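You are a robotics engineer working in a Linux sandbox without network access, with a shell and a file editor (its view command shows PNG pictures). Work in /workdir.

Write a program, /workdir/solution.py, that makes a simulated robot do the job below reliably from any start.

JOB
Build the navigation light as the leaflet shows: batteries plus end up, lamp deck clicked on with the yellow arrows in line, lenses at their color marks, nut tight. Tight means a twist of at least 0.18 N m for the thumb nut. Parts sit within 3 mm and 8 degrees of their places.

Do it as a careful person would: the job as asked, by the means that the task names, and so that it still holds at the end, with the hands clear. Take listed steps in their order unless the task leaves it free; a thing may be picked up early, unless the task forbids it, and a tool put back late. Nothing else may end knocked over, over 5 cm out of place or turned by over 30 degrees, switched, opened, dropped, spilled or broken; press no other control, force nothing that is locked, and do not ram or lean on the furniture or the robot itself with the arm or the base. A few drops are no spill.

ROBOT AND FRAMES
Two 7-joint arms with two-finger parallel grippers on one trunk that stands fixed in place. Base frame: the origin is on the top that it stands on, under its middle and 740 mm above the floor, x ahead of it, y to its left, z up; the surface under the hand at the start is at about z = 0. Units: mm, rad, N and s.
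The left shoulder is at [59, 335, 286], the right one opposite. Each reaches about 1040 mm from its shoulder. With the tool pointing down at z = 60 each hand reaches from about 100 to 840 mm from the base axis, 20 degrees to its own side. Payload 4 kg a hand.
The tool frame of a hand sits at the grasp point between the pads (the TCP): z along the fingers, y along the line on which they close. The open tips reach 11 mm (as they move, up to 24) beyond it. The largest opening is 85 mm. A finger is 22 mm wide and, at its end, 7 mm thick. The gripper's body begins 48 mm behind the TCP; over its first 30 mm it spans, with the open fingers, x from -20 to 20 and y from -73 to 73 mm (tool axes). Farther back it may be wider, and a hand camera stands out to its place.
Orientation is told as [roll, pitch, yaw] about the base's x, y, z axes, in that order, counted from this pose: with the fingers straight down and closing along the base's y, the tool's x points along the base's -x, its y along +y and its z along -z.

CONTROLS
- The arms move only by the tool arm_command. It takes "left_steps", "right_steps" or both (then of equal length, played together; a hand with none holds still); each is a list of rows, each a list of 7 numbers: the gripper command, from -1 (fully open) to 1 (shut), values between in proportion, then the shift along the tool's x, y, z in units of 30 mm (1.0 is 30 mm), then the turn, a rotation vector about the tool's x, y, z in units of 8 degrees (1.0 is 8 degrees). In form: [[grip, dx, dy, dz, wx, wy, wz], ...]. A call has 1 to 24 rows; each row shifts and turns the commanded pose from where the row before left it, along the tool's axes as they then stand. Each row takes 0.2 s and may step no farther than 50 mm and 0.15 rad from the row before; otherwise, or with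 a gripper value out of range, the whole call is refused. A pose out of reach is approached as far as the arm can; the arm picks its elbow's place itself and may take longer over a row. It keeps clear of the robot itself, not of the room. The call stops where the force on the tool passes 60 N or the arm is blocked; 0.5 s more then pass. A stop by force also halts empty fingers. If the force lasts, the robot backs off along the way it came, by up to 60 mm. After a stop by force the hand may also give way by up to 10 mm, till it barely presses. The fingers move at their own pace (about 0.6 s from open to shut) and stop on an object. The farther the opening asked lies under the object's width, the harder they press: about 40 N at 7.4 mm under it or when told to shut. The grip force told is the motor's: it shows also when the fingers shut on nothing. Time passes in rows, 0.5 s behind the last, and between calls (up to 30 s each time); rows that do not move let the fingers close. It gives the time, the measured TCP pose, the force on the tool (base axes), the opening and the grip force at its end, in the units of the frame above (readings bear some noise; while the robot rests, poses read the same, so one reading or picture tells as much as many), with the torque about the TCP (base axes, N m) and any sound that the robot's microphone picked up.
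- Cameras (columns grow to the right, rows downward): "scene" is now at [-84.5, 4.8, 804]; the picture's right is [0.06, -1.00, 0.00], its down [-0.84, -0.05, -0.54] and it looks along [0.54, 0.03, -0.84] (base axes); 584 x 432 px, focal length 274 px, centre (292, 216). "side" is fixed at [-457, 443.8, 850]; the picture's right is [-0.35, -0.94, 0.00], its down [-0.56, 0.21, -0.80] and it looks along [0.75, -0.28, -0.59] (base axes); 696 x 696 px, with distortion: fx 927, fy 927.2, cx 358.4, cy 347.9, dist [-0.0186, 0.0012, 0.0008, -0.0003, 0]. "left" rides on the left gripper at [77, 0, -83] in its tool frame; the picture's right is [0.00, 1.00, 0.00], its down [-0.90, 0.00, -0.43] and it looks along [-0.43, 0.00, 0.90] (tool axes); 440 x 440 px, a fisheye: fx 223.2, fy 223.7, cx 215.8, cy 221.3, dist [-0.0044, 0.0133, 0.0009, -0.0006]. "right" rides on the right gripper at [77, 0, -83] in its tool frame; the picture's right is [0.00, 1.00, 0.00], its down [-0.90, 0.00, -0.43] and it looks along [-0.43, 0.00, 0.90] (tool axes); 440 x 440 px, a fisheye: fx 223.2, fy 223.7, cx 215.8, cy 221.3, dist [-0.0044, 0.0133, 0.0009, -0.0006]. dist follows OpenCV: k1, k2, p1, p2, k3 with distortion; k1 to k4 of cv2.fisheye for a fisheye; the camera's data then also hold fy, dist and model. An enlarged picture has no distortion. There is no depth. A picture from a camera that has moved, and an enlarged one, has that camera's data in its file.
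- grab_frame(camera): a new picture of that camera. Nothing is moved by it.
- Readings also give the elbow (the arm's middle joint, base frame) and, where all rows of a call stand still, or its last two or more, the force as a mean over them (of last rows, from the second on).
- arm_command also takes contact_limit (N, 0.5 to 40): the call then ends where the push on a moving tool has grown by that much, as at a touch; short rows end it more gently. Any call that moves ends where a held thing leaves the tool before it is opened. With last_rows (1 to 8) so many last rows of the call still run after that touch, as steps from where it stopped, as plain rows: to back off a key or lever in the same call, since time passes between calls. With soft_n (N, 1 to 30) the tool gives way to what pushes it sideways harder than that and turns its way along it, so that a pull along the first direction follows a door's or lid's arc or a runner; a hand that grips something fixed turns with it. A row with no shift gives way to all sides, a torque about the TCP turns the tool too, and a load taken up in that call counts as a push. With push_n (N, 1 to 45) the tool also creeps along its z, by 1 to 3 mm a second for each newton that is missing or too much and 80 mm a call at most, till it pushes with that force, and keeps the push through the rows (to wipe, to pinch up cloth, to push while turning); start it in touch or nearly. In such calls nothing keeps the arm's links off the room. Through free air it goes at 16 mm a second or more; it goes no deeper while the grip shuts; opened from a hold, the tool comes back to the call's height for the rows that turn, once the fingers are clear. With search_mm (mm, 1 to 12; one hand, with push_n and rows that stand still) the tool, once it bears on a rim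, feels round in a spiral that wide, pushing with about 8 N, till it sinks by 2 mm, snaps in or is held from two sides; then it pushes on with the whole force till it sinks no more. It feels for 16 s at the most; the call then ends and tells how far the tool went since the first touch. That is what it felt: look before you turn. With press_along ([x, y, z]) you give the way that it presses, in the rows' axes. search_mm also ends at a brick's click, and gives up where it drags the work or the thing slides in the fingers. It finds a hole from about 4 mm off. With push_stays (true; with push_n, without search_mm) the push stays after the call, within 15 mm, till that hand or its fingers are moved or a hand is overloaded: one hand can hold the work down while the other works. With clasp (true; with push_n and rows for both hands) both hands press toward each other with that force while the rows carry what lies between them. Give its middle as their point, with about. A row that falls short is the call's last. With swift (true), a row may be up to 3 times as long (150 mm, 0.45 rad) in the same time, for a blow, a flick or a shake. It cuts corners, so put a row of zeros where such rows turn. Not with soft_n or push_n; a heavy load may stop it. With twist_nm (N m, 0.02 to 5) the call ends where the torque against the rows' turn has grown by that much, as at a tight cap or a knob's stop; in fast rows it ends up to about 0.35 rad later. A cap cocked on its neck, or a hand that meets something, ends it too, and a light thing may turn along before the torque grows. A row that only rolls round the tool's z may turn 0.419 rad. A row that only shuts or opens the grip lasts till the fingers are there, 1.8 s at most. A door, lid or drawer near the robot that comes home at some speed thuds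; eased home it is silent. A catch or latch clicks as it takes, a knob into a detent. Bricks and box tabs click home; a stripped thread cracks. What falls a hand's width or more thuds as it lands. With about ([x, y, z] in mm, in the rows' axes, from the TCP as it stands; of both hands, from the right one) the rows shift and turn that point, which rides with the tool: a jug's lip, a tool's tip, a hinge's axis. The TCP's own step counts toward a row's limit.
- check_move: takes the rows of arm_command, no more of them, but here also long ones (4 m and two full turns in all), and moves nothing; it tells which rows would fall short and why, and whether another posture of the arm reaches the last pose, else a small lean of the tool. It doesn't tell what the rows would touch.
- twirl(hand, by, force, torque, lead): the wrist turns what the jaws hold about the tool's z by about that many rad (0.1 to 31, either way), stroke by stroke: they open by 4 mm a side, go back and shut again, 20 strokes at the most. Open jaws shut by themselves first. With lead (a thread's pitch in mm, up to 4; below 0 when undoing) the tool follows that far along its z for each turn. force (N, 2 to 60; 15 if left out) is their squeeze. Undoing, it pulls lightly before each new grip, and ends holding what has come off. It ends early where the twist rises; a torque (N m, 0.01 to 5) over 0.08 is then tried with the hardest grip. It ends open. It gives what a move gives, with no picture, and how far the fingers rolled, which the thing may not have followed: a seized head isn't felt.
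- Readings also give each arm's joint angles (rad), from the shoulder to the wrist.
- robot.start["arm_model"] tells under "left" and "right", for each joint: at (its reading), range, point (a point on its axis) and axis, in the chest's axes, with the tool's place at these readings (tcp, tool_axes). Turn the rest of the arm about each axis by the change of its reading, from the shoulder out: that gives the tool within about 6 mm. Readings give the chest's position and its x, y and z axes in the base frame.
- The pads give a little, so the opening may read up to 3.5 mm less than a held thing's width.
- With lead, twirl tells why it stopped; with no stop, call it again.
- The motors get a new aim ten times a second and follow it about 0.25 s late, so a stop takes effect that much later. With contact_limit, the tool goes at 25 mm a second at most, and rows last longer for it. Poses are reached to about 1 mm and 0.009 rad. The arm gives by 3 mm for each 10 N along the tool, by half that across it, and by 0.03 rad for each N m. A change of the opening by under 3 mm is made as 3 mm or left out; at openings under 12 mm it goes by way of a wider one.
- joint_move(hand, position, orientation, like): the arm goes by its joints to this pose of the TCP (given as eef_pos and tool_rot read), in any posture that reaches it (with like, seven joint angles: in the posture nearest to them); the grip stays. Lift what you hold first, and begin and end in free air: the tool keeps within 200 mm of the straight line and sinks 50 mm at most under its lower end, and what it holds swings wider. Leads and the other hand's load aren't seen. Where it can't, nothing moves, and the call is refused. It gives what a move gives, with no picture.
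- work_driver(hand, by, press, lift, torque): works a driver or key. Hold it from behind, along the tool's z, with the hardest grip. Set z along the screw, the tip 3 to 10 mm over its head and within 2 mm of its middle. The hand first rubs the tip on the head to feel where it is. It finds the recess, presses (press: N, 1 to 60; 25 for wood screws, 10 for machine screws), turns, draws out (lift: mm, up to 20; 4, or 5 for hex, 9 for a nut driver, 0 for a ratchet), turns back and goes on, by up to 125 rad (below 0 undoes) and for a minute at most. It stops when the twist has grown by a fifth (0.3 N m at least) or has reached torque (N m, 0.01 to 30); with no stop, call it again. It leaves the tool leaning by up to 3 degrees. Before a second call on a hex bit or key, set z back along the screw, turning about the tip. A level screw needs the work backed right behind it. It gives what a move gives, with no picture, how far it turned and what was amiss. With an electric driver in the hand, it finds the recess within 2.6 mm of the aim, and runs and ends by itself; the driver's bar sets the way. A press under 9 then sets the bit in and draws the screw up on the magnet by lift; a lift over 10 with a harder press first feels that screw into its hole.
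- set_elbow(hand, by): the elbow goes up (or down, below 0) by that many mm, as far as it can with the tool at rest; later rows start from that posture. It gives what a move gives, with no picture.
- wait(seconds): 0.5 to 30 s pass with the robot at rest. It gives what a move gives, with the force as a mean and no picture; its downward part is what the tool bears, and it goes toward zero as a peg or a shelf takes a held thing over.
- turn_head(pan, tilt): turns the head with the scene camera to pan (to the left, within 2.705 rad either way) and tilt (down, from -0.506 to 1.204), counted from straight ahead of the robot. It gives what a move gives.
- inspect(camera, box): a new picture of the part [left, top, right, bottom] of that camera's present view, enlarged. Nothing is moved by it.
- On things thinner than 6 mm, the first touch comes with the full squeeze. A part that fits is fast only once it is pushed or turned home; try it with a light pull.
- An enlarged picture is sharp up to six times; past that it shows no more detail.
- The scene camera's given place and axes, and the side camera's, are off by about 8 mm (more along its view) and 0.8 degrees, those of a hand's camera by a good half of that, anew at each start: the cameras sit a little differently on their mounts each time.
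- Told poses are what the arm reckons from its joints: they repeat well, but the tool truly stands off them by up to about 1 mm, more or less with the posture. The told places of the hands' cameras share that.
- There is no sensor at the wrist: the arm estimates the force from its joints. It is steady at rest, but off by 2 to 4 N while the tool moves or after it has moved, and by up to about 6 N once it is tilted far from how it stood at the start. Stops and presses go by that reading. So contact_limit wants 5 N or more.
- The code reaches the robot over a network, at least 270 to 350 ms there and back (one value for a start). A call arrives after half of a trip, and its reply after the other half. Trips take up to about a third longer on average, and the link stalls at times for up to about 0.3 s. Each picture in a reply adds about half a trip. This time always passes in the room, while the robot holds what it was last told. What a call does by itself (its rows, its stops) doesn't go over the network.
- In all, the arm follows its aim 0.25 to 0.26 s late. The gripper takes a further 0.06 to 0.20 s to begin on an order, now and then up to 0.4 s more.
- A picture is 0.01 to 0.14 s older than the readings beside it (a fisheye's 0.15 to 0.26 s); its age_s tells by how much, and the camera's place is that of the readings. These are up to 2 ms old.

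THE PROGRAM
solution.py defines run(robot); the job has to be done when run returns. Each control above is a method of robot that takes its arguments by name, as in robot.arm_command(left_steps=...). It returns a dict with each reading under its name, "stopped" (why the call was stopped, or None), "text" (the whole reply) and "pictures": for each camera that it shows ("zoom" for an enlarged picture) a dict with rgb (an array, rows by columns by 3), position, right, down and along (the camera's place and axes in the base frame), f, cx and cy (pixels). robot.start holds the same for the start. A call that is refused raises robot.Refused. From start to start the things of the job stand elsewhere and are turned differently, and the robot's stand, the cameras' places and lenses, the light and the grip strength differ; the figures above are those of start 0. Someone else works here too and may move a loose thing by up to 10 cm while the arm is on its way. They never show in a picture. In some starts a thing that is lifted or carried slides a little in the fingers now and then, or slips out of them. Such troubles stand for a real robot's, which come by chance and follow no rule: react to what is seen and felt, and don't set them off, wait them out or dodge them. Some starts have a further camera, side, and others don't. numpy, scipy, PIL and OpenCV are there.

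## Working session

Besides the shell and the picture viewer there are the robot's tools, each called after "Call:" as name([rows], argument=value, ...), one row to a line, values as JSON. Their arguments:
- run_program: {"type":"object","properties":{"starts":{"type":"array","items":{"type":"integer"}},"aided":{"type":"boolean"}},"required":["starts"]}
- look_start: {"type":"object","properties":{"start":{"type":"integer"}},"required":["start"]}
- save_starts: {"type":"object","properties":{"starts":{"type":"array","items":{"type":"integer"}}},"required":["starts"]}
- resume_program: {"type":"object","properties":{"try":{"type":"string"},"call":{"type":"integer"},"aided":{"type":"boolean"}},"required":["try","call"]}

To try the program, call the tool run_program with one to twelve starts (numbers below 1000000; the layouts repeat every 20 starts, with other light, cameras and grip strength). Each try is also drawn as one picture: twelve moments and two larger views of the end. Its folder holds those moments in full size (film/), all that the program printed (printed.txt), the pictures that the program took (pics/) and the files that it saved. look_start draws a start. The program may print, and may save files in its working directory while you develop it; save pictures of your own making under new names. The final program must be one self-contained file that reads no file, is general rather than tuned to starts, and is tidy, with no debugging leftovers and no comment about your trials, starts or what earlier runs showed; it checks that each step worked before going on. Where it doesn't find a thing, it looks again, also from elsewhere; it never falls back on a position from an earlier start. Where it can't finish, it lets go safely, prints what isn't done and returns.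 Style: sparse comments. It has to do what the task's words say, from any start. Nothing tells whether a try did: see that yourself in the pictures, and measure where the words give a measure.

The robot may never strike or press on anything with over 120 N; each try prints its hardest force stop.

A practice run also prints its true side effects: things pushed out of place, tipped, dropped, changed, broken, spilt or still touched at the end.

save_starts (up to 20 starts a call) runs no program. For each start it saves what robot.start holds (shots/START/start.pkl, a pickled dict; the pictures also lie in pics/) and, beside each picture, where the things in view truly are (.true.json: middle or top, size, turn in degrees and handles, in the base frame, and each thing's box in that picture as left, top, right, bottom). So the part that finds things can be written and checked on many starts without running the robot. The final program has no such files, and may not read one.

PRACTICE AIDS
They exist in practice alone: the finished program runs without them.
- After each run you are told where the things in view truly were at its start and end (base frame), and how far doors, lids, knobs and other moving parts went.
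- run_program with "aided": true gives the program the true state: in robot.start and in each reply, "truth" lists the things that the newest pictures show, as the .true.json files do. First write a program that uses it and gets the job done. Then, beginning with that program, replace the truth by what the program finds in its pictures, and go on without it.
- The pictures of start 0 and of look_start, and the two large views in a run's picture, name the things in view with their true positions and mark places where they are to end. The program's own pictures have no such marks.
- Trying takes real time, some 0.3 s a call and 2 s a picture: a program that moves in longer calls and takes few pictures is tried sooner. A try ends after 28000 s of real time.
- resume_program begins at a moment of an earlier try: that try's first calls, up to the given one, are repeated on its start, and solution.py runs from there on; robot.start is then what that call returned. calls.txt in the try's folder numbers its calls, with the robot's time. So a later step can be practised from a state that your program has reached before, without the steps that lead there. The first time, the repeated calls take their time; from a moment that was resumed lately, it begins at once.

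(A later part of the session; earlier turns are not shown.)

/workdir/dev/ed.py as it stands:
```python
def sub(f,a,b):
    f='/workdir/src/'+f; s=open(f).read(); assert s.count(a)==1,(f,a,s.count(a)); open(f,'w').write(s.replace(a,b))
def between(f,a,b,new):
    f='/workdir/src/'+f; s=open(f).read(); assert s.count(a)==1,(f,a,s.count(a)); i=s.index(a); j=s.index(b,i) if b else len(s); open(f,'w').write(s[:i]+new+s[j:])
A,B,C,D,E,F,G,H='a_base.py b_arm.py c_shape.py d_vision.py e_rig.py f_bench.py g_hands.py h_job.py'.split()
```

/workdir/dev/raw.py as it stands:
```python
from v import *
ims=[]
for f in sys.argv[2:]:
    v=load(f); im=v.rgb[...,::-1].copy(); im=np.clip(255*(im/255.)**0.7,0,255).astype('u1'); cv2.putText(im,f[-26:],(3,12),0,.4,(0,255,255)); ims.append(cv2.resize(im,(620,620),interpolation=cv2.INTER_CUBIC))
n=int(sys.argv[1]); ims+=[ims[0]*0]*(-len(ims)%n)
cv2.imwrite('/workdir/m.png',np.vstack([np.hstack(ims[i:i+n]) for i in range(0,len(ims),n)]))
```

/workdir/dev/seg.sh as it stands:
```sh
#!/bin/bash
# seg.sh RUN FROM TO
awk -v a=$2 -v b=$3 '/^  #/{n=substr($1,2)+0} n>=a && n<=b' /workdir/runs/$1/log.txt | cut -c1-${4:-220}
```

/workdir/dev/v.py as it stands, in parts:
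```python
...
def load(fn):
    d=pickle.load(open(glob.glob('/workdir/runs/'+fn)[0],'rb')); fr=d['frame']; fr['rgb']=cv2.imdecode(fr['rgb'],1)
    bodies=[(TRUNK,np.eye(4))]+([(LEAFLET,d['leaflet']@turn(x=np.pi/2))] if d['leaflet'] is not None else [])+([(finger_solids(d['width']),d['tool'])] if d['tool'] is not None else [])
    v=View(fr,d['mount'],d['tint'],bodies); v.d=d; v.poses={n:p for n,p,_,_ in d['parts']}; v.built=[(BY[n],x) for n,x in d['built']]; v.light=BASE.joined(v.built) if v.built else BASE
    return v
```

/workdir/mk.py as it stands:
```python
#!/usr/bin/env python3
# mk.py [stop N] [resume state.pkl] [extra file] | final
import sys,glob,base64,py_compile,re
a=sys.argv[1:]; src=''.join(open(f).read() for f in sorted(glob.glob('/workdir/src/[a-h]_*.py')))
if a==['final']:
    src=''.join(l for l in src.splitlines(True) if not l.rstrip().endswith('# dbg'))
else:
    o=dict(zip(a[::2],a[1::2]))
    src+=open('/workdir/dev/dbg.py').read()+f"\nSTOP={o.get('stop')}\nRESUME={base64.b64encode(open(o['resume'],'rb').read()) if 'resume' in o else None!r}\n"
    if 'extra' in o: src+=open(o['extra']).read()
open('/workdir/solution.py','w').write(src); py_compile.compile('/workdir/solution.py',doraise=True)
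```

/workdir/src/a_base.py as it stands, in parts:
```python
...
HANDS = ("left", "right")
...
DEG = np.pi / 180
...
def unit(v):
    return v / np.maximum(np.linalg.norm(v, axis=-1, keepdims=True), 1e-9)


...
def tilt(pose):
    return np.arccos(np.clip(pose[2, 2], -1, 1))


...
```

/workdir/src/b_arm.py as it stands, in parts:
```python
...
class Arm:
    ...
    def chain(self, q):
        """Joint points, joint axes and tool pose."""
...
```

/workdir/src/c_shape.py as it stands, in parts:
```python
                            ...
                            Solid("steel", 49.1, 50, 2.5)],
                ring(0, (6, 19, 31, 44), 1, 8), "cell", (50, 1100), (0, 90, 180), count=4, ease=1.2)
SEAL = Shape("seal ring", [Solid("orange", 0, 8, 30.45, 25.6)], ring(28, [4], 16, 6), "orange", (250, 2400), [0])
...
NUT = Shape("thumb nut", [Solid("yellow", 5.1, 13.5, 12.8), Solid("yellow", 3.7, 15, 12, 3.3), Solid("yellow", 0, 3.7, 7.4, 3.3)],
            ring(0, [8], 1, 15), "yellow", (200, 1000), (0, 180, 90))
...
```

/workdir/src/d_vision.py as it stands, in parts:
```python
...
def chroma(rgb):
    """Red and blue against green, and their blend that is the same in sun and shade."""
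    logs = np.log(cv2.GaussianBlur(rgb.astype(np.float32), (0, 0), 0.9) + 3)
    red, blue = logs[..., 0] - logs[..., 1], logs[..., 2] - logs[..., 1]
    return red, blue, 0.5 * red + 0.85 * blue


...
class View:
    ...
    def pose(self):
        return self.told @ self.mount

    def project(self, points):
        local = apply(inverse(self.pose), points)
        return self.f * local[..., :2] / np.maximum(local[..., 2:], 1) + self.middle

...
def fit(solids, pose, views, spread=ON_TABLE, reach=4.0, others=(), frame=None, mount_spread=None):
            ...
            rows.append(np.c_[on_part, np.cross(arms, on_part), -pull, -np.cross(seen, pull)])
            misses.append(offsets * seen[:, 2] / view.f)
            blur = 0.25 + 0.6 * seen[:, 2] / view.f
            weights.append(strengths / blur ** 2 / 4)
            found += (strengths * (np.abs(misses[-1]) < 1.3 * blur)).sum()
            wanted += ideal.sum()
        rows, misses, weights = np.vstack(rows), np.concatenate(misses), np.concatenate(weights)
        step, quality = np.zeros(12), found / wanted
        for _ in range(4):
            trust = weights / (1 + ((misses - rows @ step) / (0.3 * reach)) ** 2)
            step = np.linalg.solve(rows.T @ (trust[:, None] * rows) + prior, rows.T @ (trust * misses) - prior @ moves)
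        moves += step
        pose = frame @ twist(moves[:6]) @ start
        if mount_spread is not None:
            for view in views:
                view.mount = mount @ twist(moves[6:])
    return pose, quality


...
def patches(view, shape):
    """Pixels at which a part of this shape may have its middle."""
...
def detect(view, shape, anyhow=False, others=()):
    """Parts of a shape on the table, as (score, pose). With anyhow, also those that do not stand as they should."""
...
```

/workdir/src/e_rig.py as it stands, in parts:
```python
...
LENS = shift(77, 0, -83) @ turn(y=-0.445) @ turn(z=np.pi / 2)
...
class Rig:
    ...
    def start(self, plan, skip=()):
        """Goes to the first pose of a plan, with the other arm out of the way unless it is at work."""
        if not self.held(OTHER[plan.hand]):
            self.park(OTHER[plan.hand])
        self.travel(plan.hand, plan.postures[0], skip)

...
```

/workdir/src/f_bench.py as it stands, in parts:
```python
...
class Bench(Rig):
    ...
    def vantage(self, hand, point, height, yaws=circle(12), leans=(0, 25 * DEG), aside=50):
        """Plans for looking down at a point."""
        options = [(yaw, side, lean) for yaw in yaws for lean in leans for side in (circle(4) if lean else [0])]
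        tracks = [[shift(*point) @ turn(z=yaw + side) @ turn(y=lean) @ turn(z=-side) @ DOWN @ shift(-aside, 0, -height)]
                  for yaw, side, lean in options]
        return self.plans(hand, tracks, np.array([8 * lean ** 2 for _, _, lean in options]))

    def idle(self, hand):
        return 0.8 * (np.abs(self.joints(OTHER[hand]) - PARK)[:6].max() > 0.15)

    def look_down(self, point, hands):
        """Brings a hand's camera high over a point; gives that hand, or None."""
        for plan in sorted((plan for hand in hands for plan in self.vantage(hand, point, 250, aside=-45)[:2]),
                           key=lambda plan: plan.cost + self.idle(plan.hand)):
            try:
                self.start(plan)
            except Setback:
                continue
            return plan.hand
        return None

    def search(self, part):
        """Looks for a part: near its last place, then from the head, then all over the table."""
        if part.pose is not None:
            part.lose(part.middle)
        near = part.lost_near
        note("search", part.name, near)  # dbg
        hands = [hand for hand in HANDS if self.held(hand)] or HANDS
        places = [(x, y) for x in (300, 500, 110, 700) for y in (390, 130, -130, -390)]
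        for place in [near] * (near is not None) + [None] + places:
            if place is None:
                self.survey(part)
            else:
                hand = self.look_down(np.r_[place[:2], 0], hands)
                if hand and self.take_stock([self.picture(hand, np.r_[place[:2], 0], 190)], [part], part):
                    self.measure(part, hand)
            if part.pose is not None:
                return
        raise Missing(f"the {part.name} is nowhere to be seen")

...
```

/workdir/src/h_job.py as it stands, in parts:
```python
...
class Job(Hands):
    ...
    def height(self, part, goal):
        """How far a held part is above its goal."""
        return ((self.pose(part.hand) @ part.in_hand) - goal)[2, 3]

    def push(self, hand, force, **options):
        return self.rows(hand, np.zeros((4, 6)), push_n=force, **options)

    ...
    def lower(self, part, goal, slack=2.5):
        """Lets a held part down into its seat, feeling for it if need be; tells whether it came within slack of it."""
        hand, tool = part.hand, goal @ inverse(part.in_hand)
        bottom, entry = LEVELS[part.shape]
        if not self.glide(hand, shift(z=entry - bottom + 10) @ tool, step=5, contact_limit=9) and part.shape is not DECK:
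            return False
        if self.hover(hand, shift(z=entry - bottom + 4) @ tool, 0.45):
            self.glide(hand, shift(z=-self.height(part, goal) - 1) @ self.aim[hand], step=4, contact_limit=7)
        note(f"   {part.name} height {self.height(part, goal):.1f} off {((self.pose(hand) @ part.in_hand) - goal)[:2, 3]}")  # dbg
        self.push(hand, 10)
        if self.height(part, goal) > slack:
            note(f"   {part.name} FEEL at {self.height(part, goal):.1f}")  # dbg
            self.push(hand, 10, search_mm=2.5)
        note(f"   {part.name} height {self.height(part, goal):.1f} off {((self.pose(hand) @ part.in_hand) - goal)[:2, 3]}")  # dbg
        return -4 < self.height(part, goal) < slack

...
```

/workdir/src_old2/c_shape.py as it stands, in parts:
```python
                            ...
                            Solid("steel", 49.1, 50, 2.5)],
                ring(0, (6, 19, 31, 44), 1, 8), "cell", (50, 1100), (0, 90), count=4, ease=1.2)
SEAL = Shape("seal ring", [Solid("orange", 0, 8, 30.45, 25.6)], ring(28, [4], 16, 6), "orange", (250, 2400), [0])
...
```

```bash
cd /workdir/dev; ./seg.sh 040_start55 74 84 170 | cut -c1-170; echo ...; ./seg.sh 040_start55 103 140 175
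```

```text
  #74 [148.9] joint r  p[233.8, -39.7, 149.2] r[-0.002, 0.0, -2.358] F[0.0, 1.3, -2.1] Tz0.05 w14.0/43.2  
   measure base 0.88 (270.4 -1.8 -0.0|y179.9 t0.0) was (270.8 -2.5 -0.0|y180.0 t0.0) TRUE d[ 0.8 -0.5 12.2] y90.0 t0
   grip battery q0.88 [-0.2 0.0 -0.0|0.0 -0.1 0.0] TRUE d[ 0.1 -0.4 -1.1] y-174.0 t0
   grip battery q0.88 [0.1 0.0 -0.3|0.1 -0.3 0.0] 
  #77 [151.7] arm_c r  p[284.1, 11.8, 148.9] r[0.0, 0.009, -2.357] F[-1.4, 1.2, -1.4] Tz0.22 w14.0/42.3  
  #78 [154.1] arm_c r {'contact_limit': 9} p[284.3, 12.1, 112.8] r[0.0, 0.011, -2.357] F[0.7, 1.3, -1.8] Tz0.17 w14.0/42.7  
  #79 [155.1] arm_c r  p[284.4, 12.2, 113.2] r[0.0, 0.011, -2.357] F[0.8, 1.3, -1.9] Tz0.17 w14.0/43.1  
  #80 [156.5] arm_c r {'contact_limit': 9} p[284.1, 12.0, 106.5] r[0.0, 0.009, -2.357] F[-1.8, 1.4, -1.9] Tz0.14 w14.0/42.8  
  #81 [158.1] arm_c r {'contact_limit': 7} p[283.4, 12.0, 101.4] r[0.0, 0.009, -2.357] F[0.1, 1.9, -0.9] Tz0.01 w14.0/42.9 STOP:stopped in row 4 (right hand): the force o
   battery height 24.1 off [-0.22  0.46]
  #82 [159.6] arm_c r {'push_n': 10} p[283.8, 11.9, 86.4] r[0.0, 0.009, -2.357] F[0.6, 2.5, -0.9] Tz0.12 w14.0/42.3  
   battery FEEL at 9.1
  #83 [177.4] arm_c r {'push_n': 10, 'search_mm': 2.5} p[278.0, 10.8, 76.8] r[0.009, 0.007, -2.344] F[4.2, -3.0, 7.5] Tz0.03 w14.0/43.4  the right tool went since the fir
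   battery height -0.5 off [-5.27 -1.25]
  #84 [179.5] arm_c r  p[277.9, 10.8, 76.8] r[0.009, 0.007, -2.344] F[0.1, 2.6, -2.5] Tz-0.01 w20.3/0.1  
...
  #103 [218.2] joint l  p[408.9, -129.9, 250.2] r[-0.004, -0.002, 2.096] F[-1.6, -0.6, -0.8] Tz0.02 w31.5/0.1  
   seen battery 0.73 (360.2 -96.5 6.9|y-174.8 t90.0) was None
   measure battery 1.00 (360.2 -96.5 6.9|y-173.1 t90.0) was (360.2 -96.5 6.9|y-174.8 t90.0) TRUE d[-0.  -0.8 -0.1] y-82.0 t90
pick battery left False cost 3.35 tool (363.2 -96.0 23.5|y8.1 t45.0) goal (355.0 -65.0 6.9|y-90.0 t90.0)
  #106 [224.2] joint l  p[304.6, -103.9, 84.0] r[0.004, -0.784, 0.139] F[2.0, -0.5, 0.8] Tz0.13 w31.5/0.1  
  #107 [225.2] arm_c l  p[304.7, -104.1, 84.3] r[0.002, -0.784, 0.141] F[2.0, -0.4, 0.8] Tz0.12 w31.5/0.1  
   measure battery 0.48 (361.3 -96.1 6.9|y-172.0 t90.0) was (360.2 -96.5 6.9|y-173.1 t90.0) TRUE d[-0.1 -0.9 -0.1] y-82.0 t90
  #109 [227.6] arm_c l  p[340.1, -100.0, 45.6] r[0.004, -0.784, 0.143] F[1.7, 0.9, 1.5] Tz0.11 w31.5/0.1  
  #110 [229.8] arm_c l {'contact_limit': 9} p[363.5, -96.0, 24.3] r[0.002, -0.784, 0.143] F[0.9, -0.3, 3.1] Tz0.18 w31.5/0.0  
  #111 [231.2] arm_c l  p[363.3, -96.2, 24.9] r[0.0, -0.786, 0.143] F[0.9, -2.4, 3.2] Tz0.28 w14.0/43.1  
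  #112 [233.7] arm_c l  p[363.1, -96.4, 112.7] r[0.002, -0.784, 0.143] F[1.9, -1.4, -1.2] Tz0.14 w14.0/42.3  
  #113 [238.2] joint l  p[406.8, 42.4, 643.3] r[-0.623, 0.525, 1.489] F[1.6, 0.4, 3.1] Tz-0.05 w14.0/42.9  
REFUSED joint_move it found no way there; nothing moved
REFUSED joint_move it found no way there; nothing moved
  #114 [243.2] joint l  p[356.3, -124.0, 429.2] r[0.791, 0.157, 2.855] F[-0.9, 0.0, 2.7] Tz0.26 w14.0/42.7  
  #115 [250.1] joint l  p[354.8, -67.9, 114.4] r[0.002, -0.782, -1.569] F[1.1, 0.3, 1.6] Tz-0.05 w13.6/42.8  
   grip battery q0.19 [-1.7 -0.4 -0.0|-0.0 0.1 -0.0] TRUE d[-0.1  1.3  1.4] y-179.0 t94
   grip battery q0.25 [-0.8 -0.5 0.0|0.0 4.2 -0.3] 
   grip battery q0.12 [-2.4 0.3 -0.8|-0.0 -16.4 -0.2] 
   grip battery q0.20 [-3.3 -0.0 -2.4|-0.2 -12.0 -1.8] 
   grip battery q0.25 [-0.8 -0.5 0.0|0.0 4.2 -0.3] 
   grip battery q0.31 [0.7 -0.6 0.6|0.1 10.6 -1.1] 
   grip battery q0.49 [1.2 0.2 0.4|0.2 13.6 -1.0] 
   grip battery q0.09 [0.2 0.4 5.7|-0.2 -27.6 -1.1] 
   grip battery q0.09 [1.1 -0.0 6.5|0.1 -14.4 0.5] 
   grip battery q0.43 [-3.5 -0.3 4.0|-0.0 3.4 -0.5] 
   grip battery q0.50 [-1.8 -0.2 5.4|0.1 11.9 -1.1] 
   grip battery q0.09 [1.3 -0.8 7.2|0.1 24.1 -0.4] 
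SETBACK the battery cannot be brought to its place
  #117 [255.1] joint l  p[353.8, 1.7, 254.3] r[-0.003, -0.782, -1.571] F[-0.2, 0.0, 1.8] Tz0.02 w13.6/43.1  
  #118 [261.4] joint l  p[351.9, -106.3, 144.8] r[-0.009, 0.578, -1.764] F[0.8, -0.5, -2.1] Tz-0.05 w13.6/42.7  
   grip battery q0.67 [-0.7 -0.2 -0.0|0.0 0.1 0.0] TRUE d[ 0.6  2.  -2.9] y177.0 t172
   grip battery q0.76 [-0.6 0.2 -0.5|0.0 0.7 1.3] 
  #120 [263.9] arm_c l  p[352.8, -105.7, 68.1] r[-0.009, 0.573, -1.765] F[-0.8, 0.4, 0.4] Tz-0.1 w13.6/43.0  
  #121 [265.9] arm_c l {'contact_limit': 6} p[353.0, -105.8, 53.4] r[-0.009, 0.573, -1.765] F[-0.4, -0.8, -0.4] Tz0.16 w13.6/42.7  
  #122 [267.6] arm_c l  p[352.9, -105.7, 53.3] r[-0.009, 0.573, -1.765] F[-0.5, -0.8, -0.2] Tz0.14 w20.3/0.0  
  #123 [269.3] arm_c l  p[346.9, -138.1, 103.9] r[-0.009, 0.571, -1.765] F[0.5, -0.9, -2.1] Tz0.06 w20.3/0.0  
pick battery left False cost 2.96 tool (346.8 -104.3 46.9|y-119.9 t45.0) goal (355.0 -65.0 6.9|y-90.0 t90.0)
  #124 [272.0] arm_c l  p[317.4, -156.9, 106.3] r[-0.003, 0.789, -2.094] F[0.2, -2.3, -1.4] Tz0.19 w31.5/0.1  
   measure battery 0.72 (363.9 -40.6 6.9|y-104.6 t90.0) was (355.0 -90.0 50.0|y-99.9 t180.0) TRUE d[ -5. -26.  18.] y170.0 t90
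pick battery left False cost 1.87 tool (359.7 -65.2 26.0|y-99.8 t0.0) goal (367.5 -68.3 6.9|y-120.0 t90.0)
  #126 [279.3] joint l  p[428.9, -65.7, 170.4] r[0.002, 0.0, -1.742] F[0.5, -0.5, -0.1] Tz0.1 w31.5/0.1  
  #127 [281.0] joint l  p[359.4, -65.8, 111.1] r[0.002, 0.002, -1.742] F[-1.5, 0.3, 2.0] Tz0.01 w31.5/0.0  
  #128 [282.0] arm_c l  p[359.5, -65.8, 111.0] r[0.0, 0.002, -1.742] F[-1.4, 0.4, 1.9] Tz0.0 w31.5/0.1  
   measure battery 0.95 (363.6 -40.5 6.9|y170.6 t90.0) was (363.9 -40.6 6.9|y170.2 t90.0) TRUE d[-0.3 -1.2 -0.1] y170.0 t90
  #130 [283.9] arm_c l  p[360.0, -64.6, 57.1] r[0.0, -0.004, -1.733] F[0.5, -0.1, -0.2] Tz0.03 w31.5/0.1  
  #131 [286.1] arm_c l {'contact_limit': 9} p[358.2, -65.1, 25.4] r[0.0, -0.002, -1.735] F[0.4, 0.8, 2.1] Tz0.07 w31.5/0.1  
  #132 [287.5] arm_c l  p[358.4, -65.1, 25.7] r[0.0, -0.002, -1.735] F[0.4, 0.7, 2.4] Tz0.06 w13.6/42.8  
  #133 [289.3] arm_c l  p[359.2, -65.0, 116.3] r[0.0, -0.004, -1.735] F[1.0, -1.6, -0.3] Tz-0.02 w13.6/43.1  
  #134 [291.2] joint l  p[355.1, -90.6, 115.4] r[-0.002, -0.002, -2.091] F[1.2, 0.4, 1.0] Tz0.02 w13.6/43.4  
   grip battery q0.66 [0.3 -0.2 0.0|0.0 0.1 0.0] TRUE d[-0.9 -1.5 -0.4] y150.0 t90
   grip battery q0.67 [0.1 -0.2 -0.1|0.0 1.7 -0.1] 
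  #136 [293.6] arm_c l  p[354.9, -90.1, 39.6] r[0.0, -0.002, -2.098] F[1.3, -0.2, 0.5] Tz0.14 w13.6/43.6  
  #137 [295.4] arm_c l {'contact_limit': 6} p[355.0, -90.5, 25.5] r[0.0, 0.0, -2.098] F[0.4, -0.1, 3.3] Tz0.05 w13.6/42.2  
  #138 [297.0] arm_c l  p[355.0, -90.4, 25.2] r[0.0, 0.0, -2.098] F[1.4, -0.8, 1.3] Tz0.0 w20.3/0.1  
  #139 [298.8] arm_c l  p[355.1, -89.6, 84.7] r[0.0, 0.0, -2.098] F[0.6, 1.8, 0.4] Tz-0.02 w20.3/0.0  
pick battery left False cost 2.38 tool (341.0 -114.2 23.5|y-120.0 t45.0) goal (355.0 -90.0 0.0|y0.0 t0.0)
  #140 [300.9] joint l  p[425.1, -89.6, 144.4] r[-0.002, 0.0, -2.098] F[0.3, 0.9, 1.5] Tz0.01 w20.3/0.1  
```

```bash
cd /workdir/dev; ./seg.sh 041_start25 394 452 175
```

```text
  #394 [741.1] joint l  p[412.3, 48.6, 643.7] r[-0.78, -0.115, 0.78] F[-0.4, 1.2, -2.0] Tz0.09 w25.2/47.0  
  #395 [745.4] joint l  p[362.0, 186.5, 98.8] r[0.001, 0.612, 0.698] F[-1.7, 2.2, -1.9] Tz0.35 w25.2/46.8  
   grip thumb nut q0.65 [0.8 -1.3 -0.1|0.0 -0.0 0.0] TRUE d[ 0.6 -0.7 -2.9] y175.0 t1
   grip thumb nut q0.78 [2.4 -1.5 -2.1|0.0 -0.9 0.2] 
   grip thumb nut q0.31 [-4.8 -0.9 8.1|-147.3 0.2 -103.4] 
  #397 [747.8] arm_c l  p[362.7, 187.2, 41.4] r[0.0, 0.612, 0.696] F[-0.2, 2.9, -1.7] Tz0.2 w25.2/46.7  
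  #398 [749.7] arm_c l {'contact_limit': 6} p[362.1, 187.3, 26.1] r[0.002, 0.613, 0.698] F[-0.3, 1.1, -2.6] Tz0.18 w25.2/46.8  
  #399 [751.2] arm_c l  p[362.0, 187.1, 26.2] r[0.002, 0.611, 0.698] F[-0.1, 1.2, -2.8] Tz0.18 w39.1/0.0  
  #400 [753.0] arm_c l  p[388.9, 209.9, 75.2] r[0.002, 0.611, 0.696] F[-0.8, 2.3, -1.9] Tz0.2 w39.1/0.0  
pick thumb nut left True cost 0.32 tool (355.0 180.0 29.5|y0.0 t0.0) goal (209.3 -101.9 124.0|y-177.8 t0.0)
  #401 [755.5] joint l  p[355.1, 180.1, 114.7] r[-0.002, 0.0, 0.001] F[1.0, 1.7, -2.1] Tz0.13 w39.1/0.1  
  #402 [756.7] arm_c l  p[355.0, 180.1, 114.7] r[0.0, 0.002, -0.001] F[-0.1, 1.6, -3.6] Tz0.12 w43.9/0.0  
   measure thumb nut 0.36 (354.5 179.2 0.0|y40.0 t0.0) was (355.0 180.0 0.0|y40.0 t0.0) TRUE d[ 1.  -2.  -0.5] y175.0 t0
search thumb nut [355.   180.01   7.5 ]
  #404 [760.0] joint l  p[309.9, 179.6, 250.3] r[0.005, -0.002, -0.002] F[-1.6, 1.5, -1.9] Tz-0.02 w43.9/0.1  
  #406 [764.0] joint l  p[510.6, 328.9, 643.7] r[-0.745, -0.302, 1.26] F[-0.1, 1.0, -2.4] Tz0.03 w43.9/0.0  
   seen cell block 0.89 (267.9 64.8 -0.0|y90.2 t0.0) was (267.9 64.8 -0.0|y90.3 t0.0)
   seen base 0.83 (209.9 -102.1 -0.0|y-177.9 t0.0) was (209.3 -101.9 -0.0|y-177.8 t0.0)
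  #425 [795.5] joint l  p[322.0, 351.1, 250.0] r[-0.002, 0.002, 2.096] F[-0.2, -0.2, -0.7] Tz0.22 w43.9/0.0  
  #427 [799.5] joint l  p[322.7, 91.0, 250.0] r[-0.002, 0.0, 2.094] F[-0.8, 0.2, -1.4] Tz0.12 w43.9/0.1  
   seen thumb nut 0.87 (354.2 178.4 -0.0|y0.0 t0.0) was None
   measure thumb nut 0.97 (354.5 178.5 -0.0|y0.0 t0.0) was (354.2 178.4 -0.0|y0.0 t0.0) TRUE d[ 0.3 -3.6 -0.5] y175.0 t0
pick thumb nut left True cost 0.19 tool (354.5 178.5 29.5|y160.0 t0.0) goal (209.9 -102.1 124.0|y-177.9 t0.0)
  #430 [803.3] joint l  p[354.6, 178.6, 114.3] r[0.0, 0.0, 2.791] F[0.8, 1.0, -2.0] Tz0.16 w43.9/0.0  
  #431 [804.4] arm_c l  p[354.7, 178.6, 114.2] r[0.0, 0.0, 2.791] F[0.7, 1.1, -1.7] Tz0.14 w43.9/0.0  
   measure thumb nut 0.95 (354.7 179.5 -0.0|y-0.0 t0.0) was (354.5 178.5 -0.0|y0.0 t0.0) TRUE d[ 0.5 -3.5 -0.5] y175.0 t0
  #433 [806.5] arm_c l  p[354.4, 179.3, 61.6] r[0.0, -0.002, 2.791] F[-0.8, 2.5, -1.9] Tz0.11 w43.9/0.1  
  #434 [808.8] arm_c l {'contact_limit': 9} p[354.7, 179.3, 29.6] r[0.0, 0.0, 2.793] F[0.0, 1.8, -1.6] Tz0.18 w43.9/0.1  
  #435 [810.8] arm_c l  p[354.5, 179.4, 29.5] r[0.0, 0.0, 2.793] F[0.0, 1.9, -1.7] Tz0.19 w0.0/37.9  
  #436 [812.2] arm_c l  p[354.6, 179.4, 29.5] r[0.0, 0.0, 2.793] F[0.0, 1.9, -1.6] Tz0.2 w43.7/0.1  
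  #437 [813.9] arm_c l  p[354.5, 179.9, 115.0] r[0.0, 0.002, 2.793] F[-0.8, 1.6, -1.1] Tz0.1 w43.7/0.0  
SETBACK the fingers missed the thumb nut
pick thumb nut left True cost 0.14 tool (354.7 179.5 29.5|y160.0 t0.0) goal (209.9 -102.1 124.0|y-177.9 t0.0)
  #438 [815.0] arm_c l  p[354.4, 179.8, 114.6] r[0.0, 0.0, 2.791] F[-0.8, 1.6, -1.2] Tz0.08 w43.7/0.0  
   measure thumb nut 0.00 (356.1 179.9 -0.0|y160.0 t0.0) was (354.7 179.5 -0.0|y160.0 t0.0) TRUE d[-27.3 -91.5  -0.5] y178.0 t0
search thumb nut [354.65 179.47   7.5 ]
  #440 [818.2] joint l  p[399.4, 179.3, 249.9] r[0.002, 0.005, 3.138] F[0.9, 1.2, -2.1] Tz0.08 w43.7/0.2  
   seen thumb nut 0.88 (382.9 268.6 -0.0|y0.0 t0.0) was None
   measure thumb nut 0.95 (383.1 268.7 -0.0|y0.0 t0.0) was (382.9 268.6 -0.0|y0.0 t0.0) TRUE d[ 0.9 -2.4 -0.5] y178.0 t0
pick thumb nut left True cost 0.25 tool (383.1 268.7 29.5|y-160.0 t0.0) goal (209.9 -102.1 124.0|y-177.9 t0.0)
  #443 [822.1] joint l  p[383.3, 269.1, 114.7] r[0.002, 0.0, -2.793] F[1.2, 1.1, -1.0] Tz0.1 w43.7/0.1  
  #444 [823.2] arm_c l  p[383.4, 269.0, 114.7] r[0.002, 0.002, -2.793] F[1.2, 1.3, -1.0] Tz0.11 w43.7/0.0  
   measure thumb nut 0.95 (382.7 269.5 -0.0|y-0.0 t0.0) was (383.1 268.7 -0.0|y0.0 t0.0) TRUE d[ 1.1 -2.3 -0.5] y178.0 t0
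  #446 [825.2] arm_c l  p[382.6, 269.0, 61.3] r[0.0, 0.0, -2.793] F[0.7, 1.1, -1.5] Tz0.02 w43.7/0.1  
  #447 [827.5] arm_c l {'contact_limit': 9} p[381.8, 269.9, 29.3] r[0.0, 0.002, -2.793] F[0.2, 1.0, -0.9] Tz0.17 w43.7/0.0  
  #448 [829.4] arm_c l  p[382.0, 269.9, 29.6] r[0.002, 0.002, -2.793] F[0.6, 1.6, -1.8] Tz0.15 w25.7/46.6  
  #449 [831.0] arm_c l  p[382.3, 270.2, 101.2] r[0.002, 0.002, -2.793] F[0.9, 0.8, -1.8] Tz0.07 w25.7/46.9  
  #450 [833.9] joint l  p[294.1, 30.3, 158.4] r[0.0, 0.0, 2.301] F[0.0, -0.6, 0.0] Tz0.13 w0.0/37.4 STOP:stopped (left hand): the held thing left the tool; the commanded pose 
SETBACK the thumb nut slipped out of the hand
  #451 [835.2] arm_c l  p[297.0, 33.7, 181.6] r[-0.002, 0.0, 2.312] F[0.6, 1.0, -1.5] Tz0.12 w0.0/37.6  
search thumb nut [364.43  99.99  79.1 ]
  #452 [837.1] joint l  p[403.4, 77.3, 250.4] r[0.002, 0.005, 2.62] F[0.5, 1.6, -1.1] Tz0.09 w0.0/37.3  
   seen thumb nut 0.75 (317.7 39.6 12.8|y-120.7 t90.0) was None
   measure thumb nut 0.92 (317.8 39.6 12.8|y-122.6 t90.0) was (317.7 39.6 12.8|y-120.7 t90.0) TRUE d[-0.1 -2.8 -0.2] y148.0 t90
pick thumb nut left False cost 5.50 tool (313.4 33.5 28.2|y148.1 t2.0) goal (358.8 186.5 12.8|y-120.0 t90.0)
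```

```bash
cd /workdir/dev; python raw.py 3 041_start25/v403_left.pkl 041_start25/v405_left.pkl 041_start25/v426_left.pkl; cat > t4.py <<'X'
from v import *
for f in ('403_left','405_left','426_left','428_left','432_left'):
    v=load(f'041_start25/v{f}.pkl'); u=v.project(np.array([354.5,179,15.])); print(f,u,patches(v,NUT),[(round(s,2),p[:3,3],round(tilt(p),2)) for s,p in detect(v,NUT,True)])
    red,blue,_=chroma(v.rgb); red=red-v.d['tint'][0]; blue=blue-v.d['tint'][1]
    for P in ([354.5+8,179,15.],[354.5,187,15.],[354.5-8,179,15.],[354.5,171,15.]):
        a,b=v.project(np.array(P)).round().astype(int)
        if 0<=a<440 and 0<=b<440: print('   ',v.rgb[b,a],'hue %.0f depth %.2f'%(np.arctan2(blue[b,a],red[b,a])/DEG,np.hypot(red[b,a],blue[b,a])),v.share[6,b,a])
X
python t4.py
```

```text
403_left [222.77 234.61] [] []
    [206 203 166] hue -44 depth 0.23 0.0
    [205 204 193] hue -6 depth 0.16 0.0
    [205 201 159] hue -48 depth 0.26 0.0
    [203 192 131] hue -59 depth 0.40 1.0
405_left [219.41 239.07] [] []
    [237 233 186] hue -48 depth 0.25 0.0
    [237 236 210] hue -28 depth 0.17 0.0
    [236 231 178] hue -52 depth 0.28 0.0
    [235 227 163] hue -57 depth 0.34 0.599013
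426_left [300.46 -39.82] [] []
428_left [142.2  255.89] [array([143.61, 253.67])] [(np.float64(0.87), array([354.24, 178.36,  -0.  ]), np.float64(0.0))]
    [218 187  96] hue -64 depth 0.69 1.0
    [211 179  89] hue -64 depth 0.71 1.0
    [206 173  86] hue -64 depth 0.72 1.0
    [214 182  91] hue -64 depth 0.71 1.0
432_left [212.47 244.1 ] [array([209.72, 234.26])] [(np.float64(0.94), array([354.67, 179.47,  -0.  ]), np.float64(0.0))]
    [151 124  60] hue -63 depth 0.75 1.0
    [153 126  61] hue -63 depth 0.76 1.0
    [151 125  61] hue -63 depth 0.75 1.0
    [148 122  59] hue -63 depth 0.76 1.0
```

View /workdir/m.png

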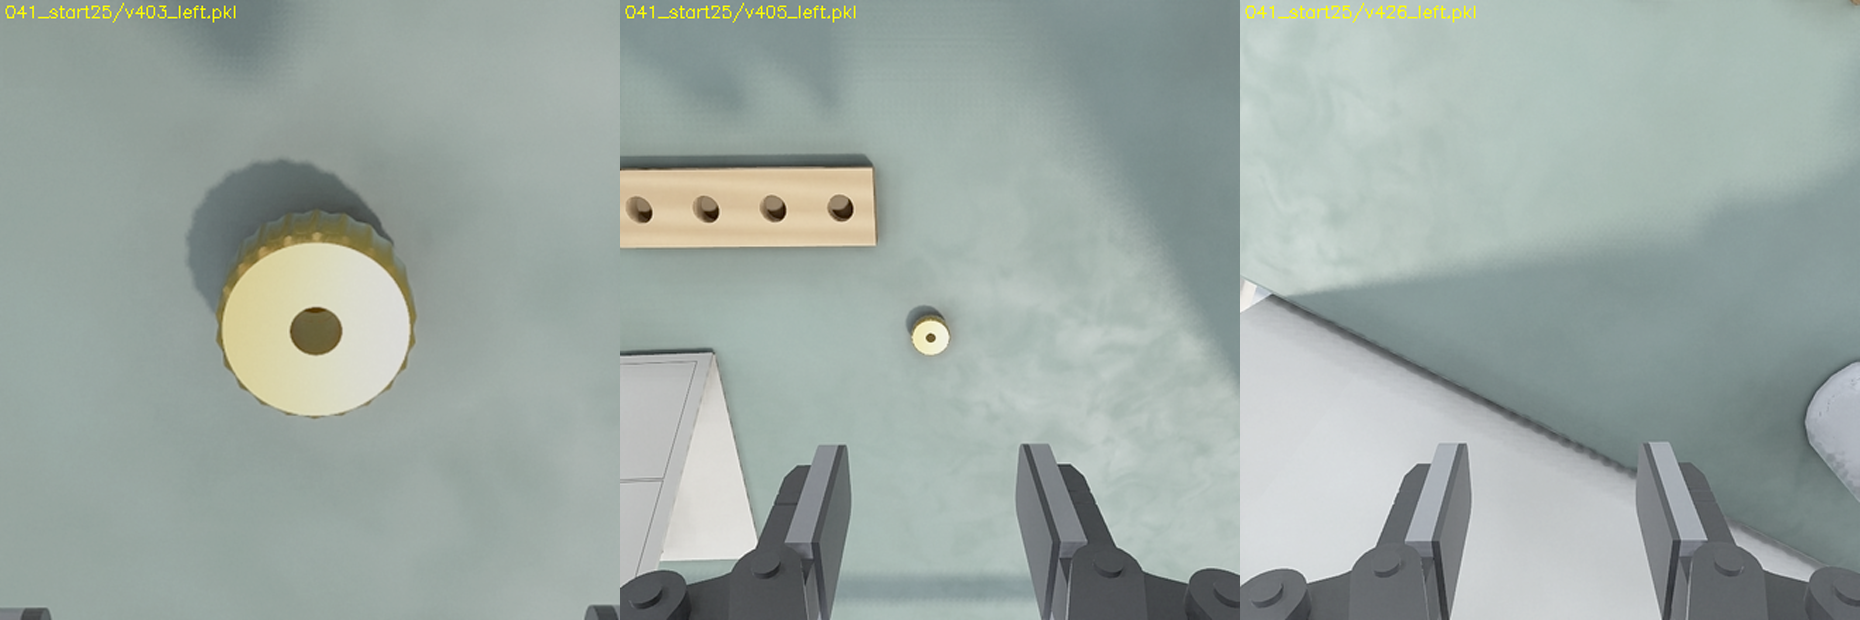

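```bash
cd /workdir/dev; python - <<'X'
from ed import *
between(F,"    def look_down(self, point, hands):","            try:\n                self.start(plan)",'''    def look_down(self, point, hands):
        """Brings a hand's camera high over a point, on a side from which no camera looks now; gives that hand, or None."""
        def sightline(tool):
            return unit((tool @ LENS)[:3, 3] - point)

        def cost(plan):
            line = sightline(self.arms[plan.hand].chain(plan.postures)[2][0])
            return plan.cost + self.idle(plan.hand) + 3 * any(line @ sightline(self.pose(hand)) > 0.88 for hand in HANDS)

        for plan in sorted((plan for hand in hands for plan in self.vantage(hand, point, 250, aside=-45)), key=cost)[:4]:
''')
sub(F,"for place in [near] * (near is not None) + [None] + places:","for place in [near, near] * (near is not None) + [None] + places:")
sub(C,'"cell", (50, 1100), (0, 90, 180), count=4','"cell", (50, 1100), (0, 90), count=4')
sub(H,'''        self.push(hand, 10)
        if self.height(part, goal) > slack:
            note''','''        for _ in range(4):
            before = self.height(part, goal)
            self.push(hand, 10)
            if self.height(part, goal) > before - 2:
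                break
        if self.height(part, goal) > slack:
            note''')
X
cd ..; ./mk.py
```

```text
(no output)
```

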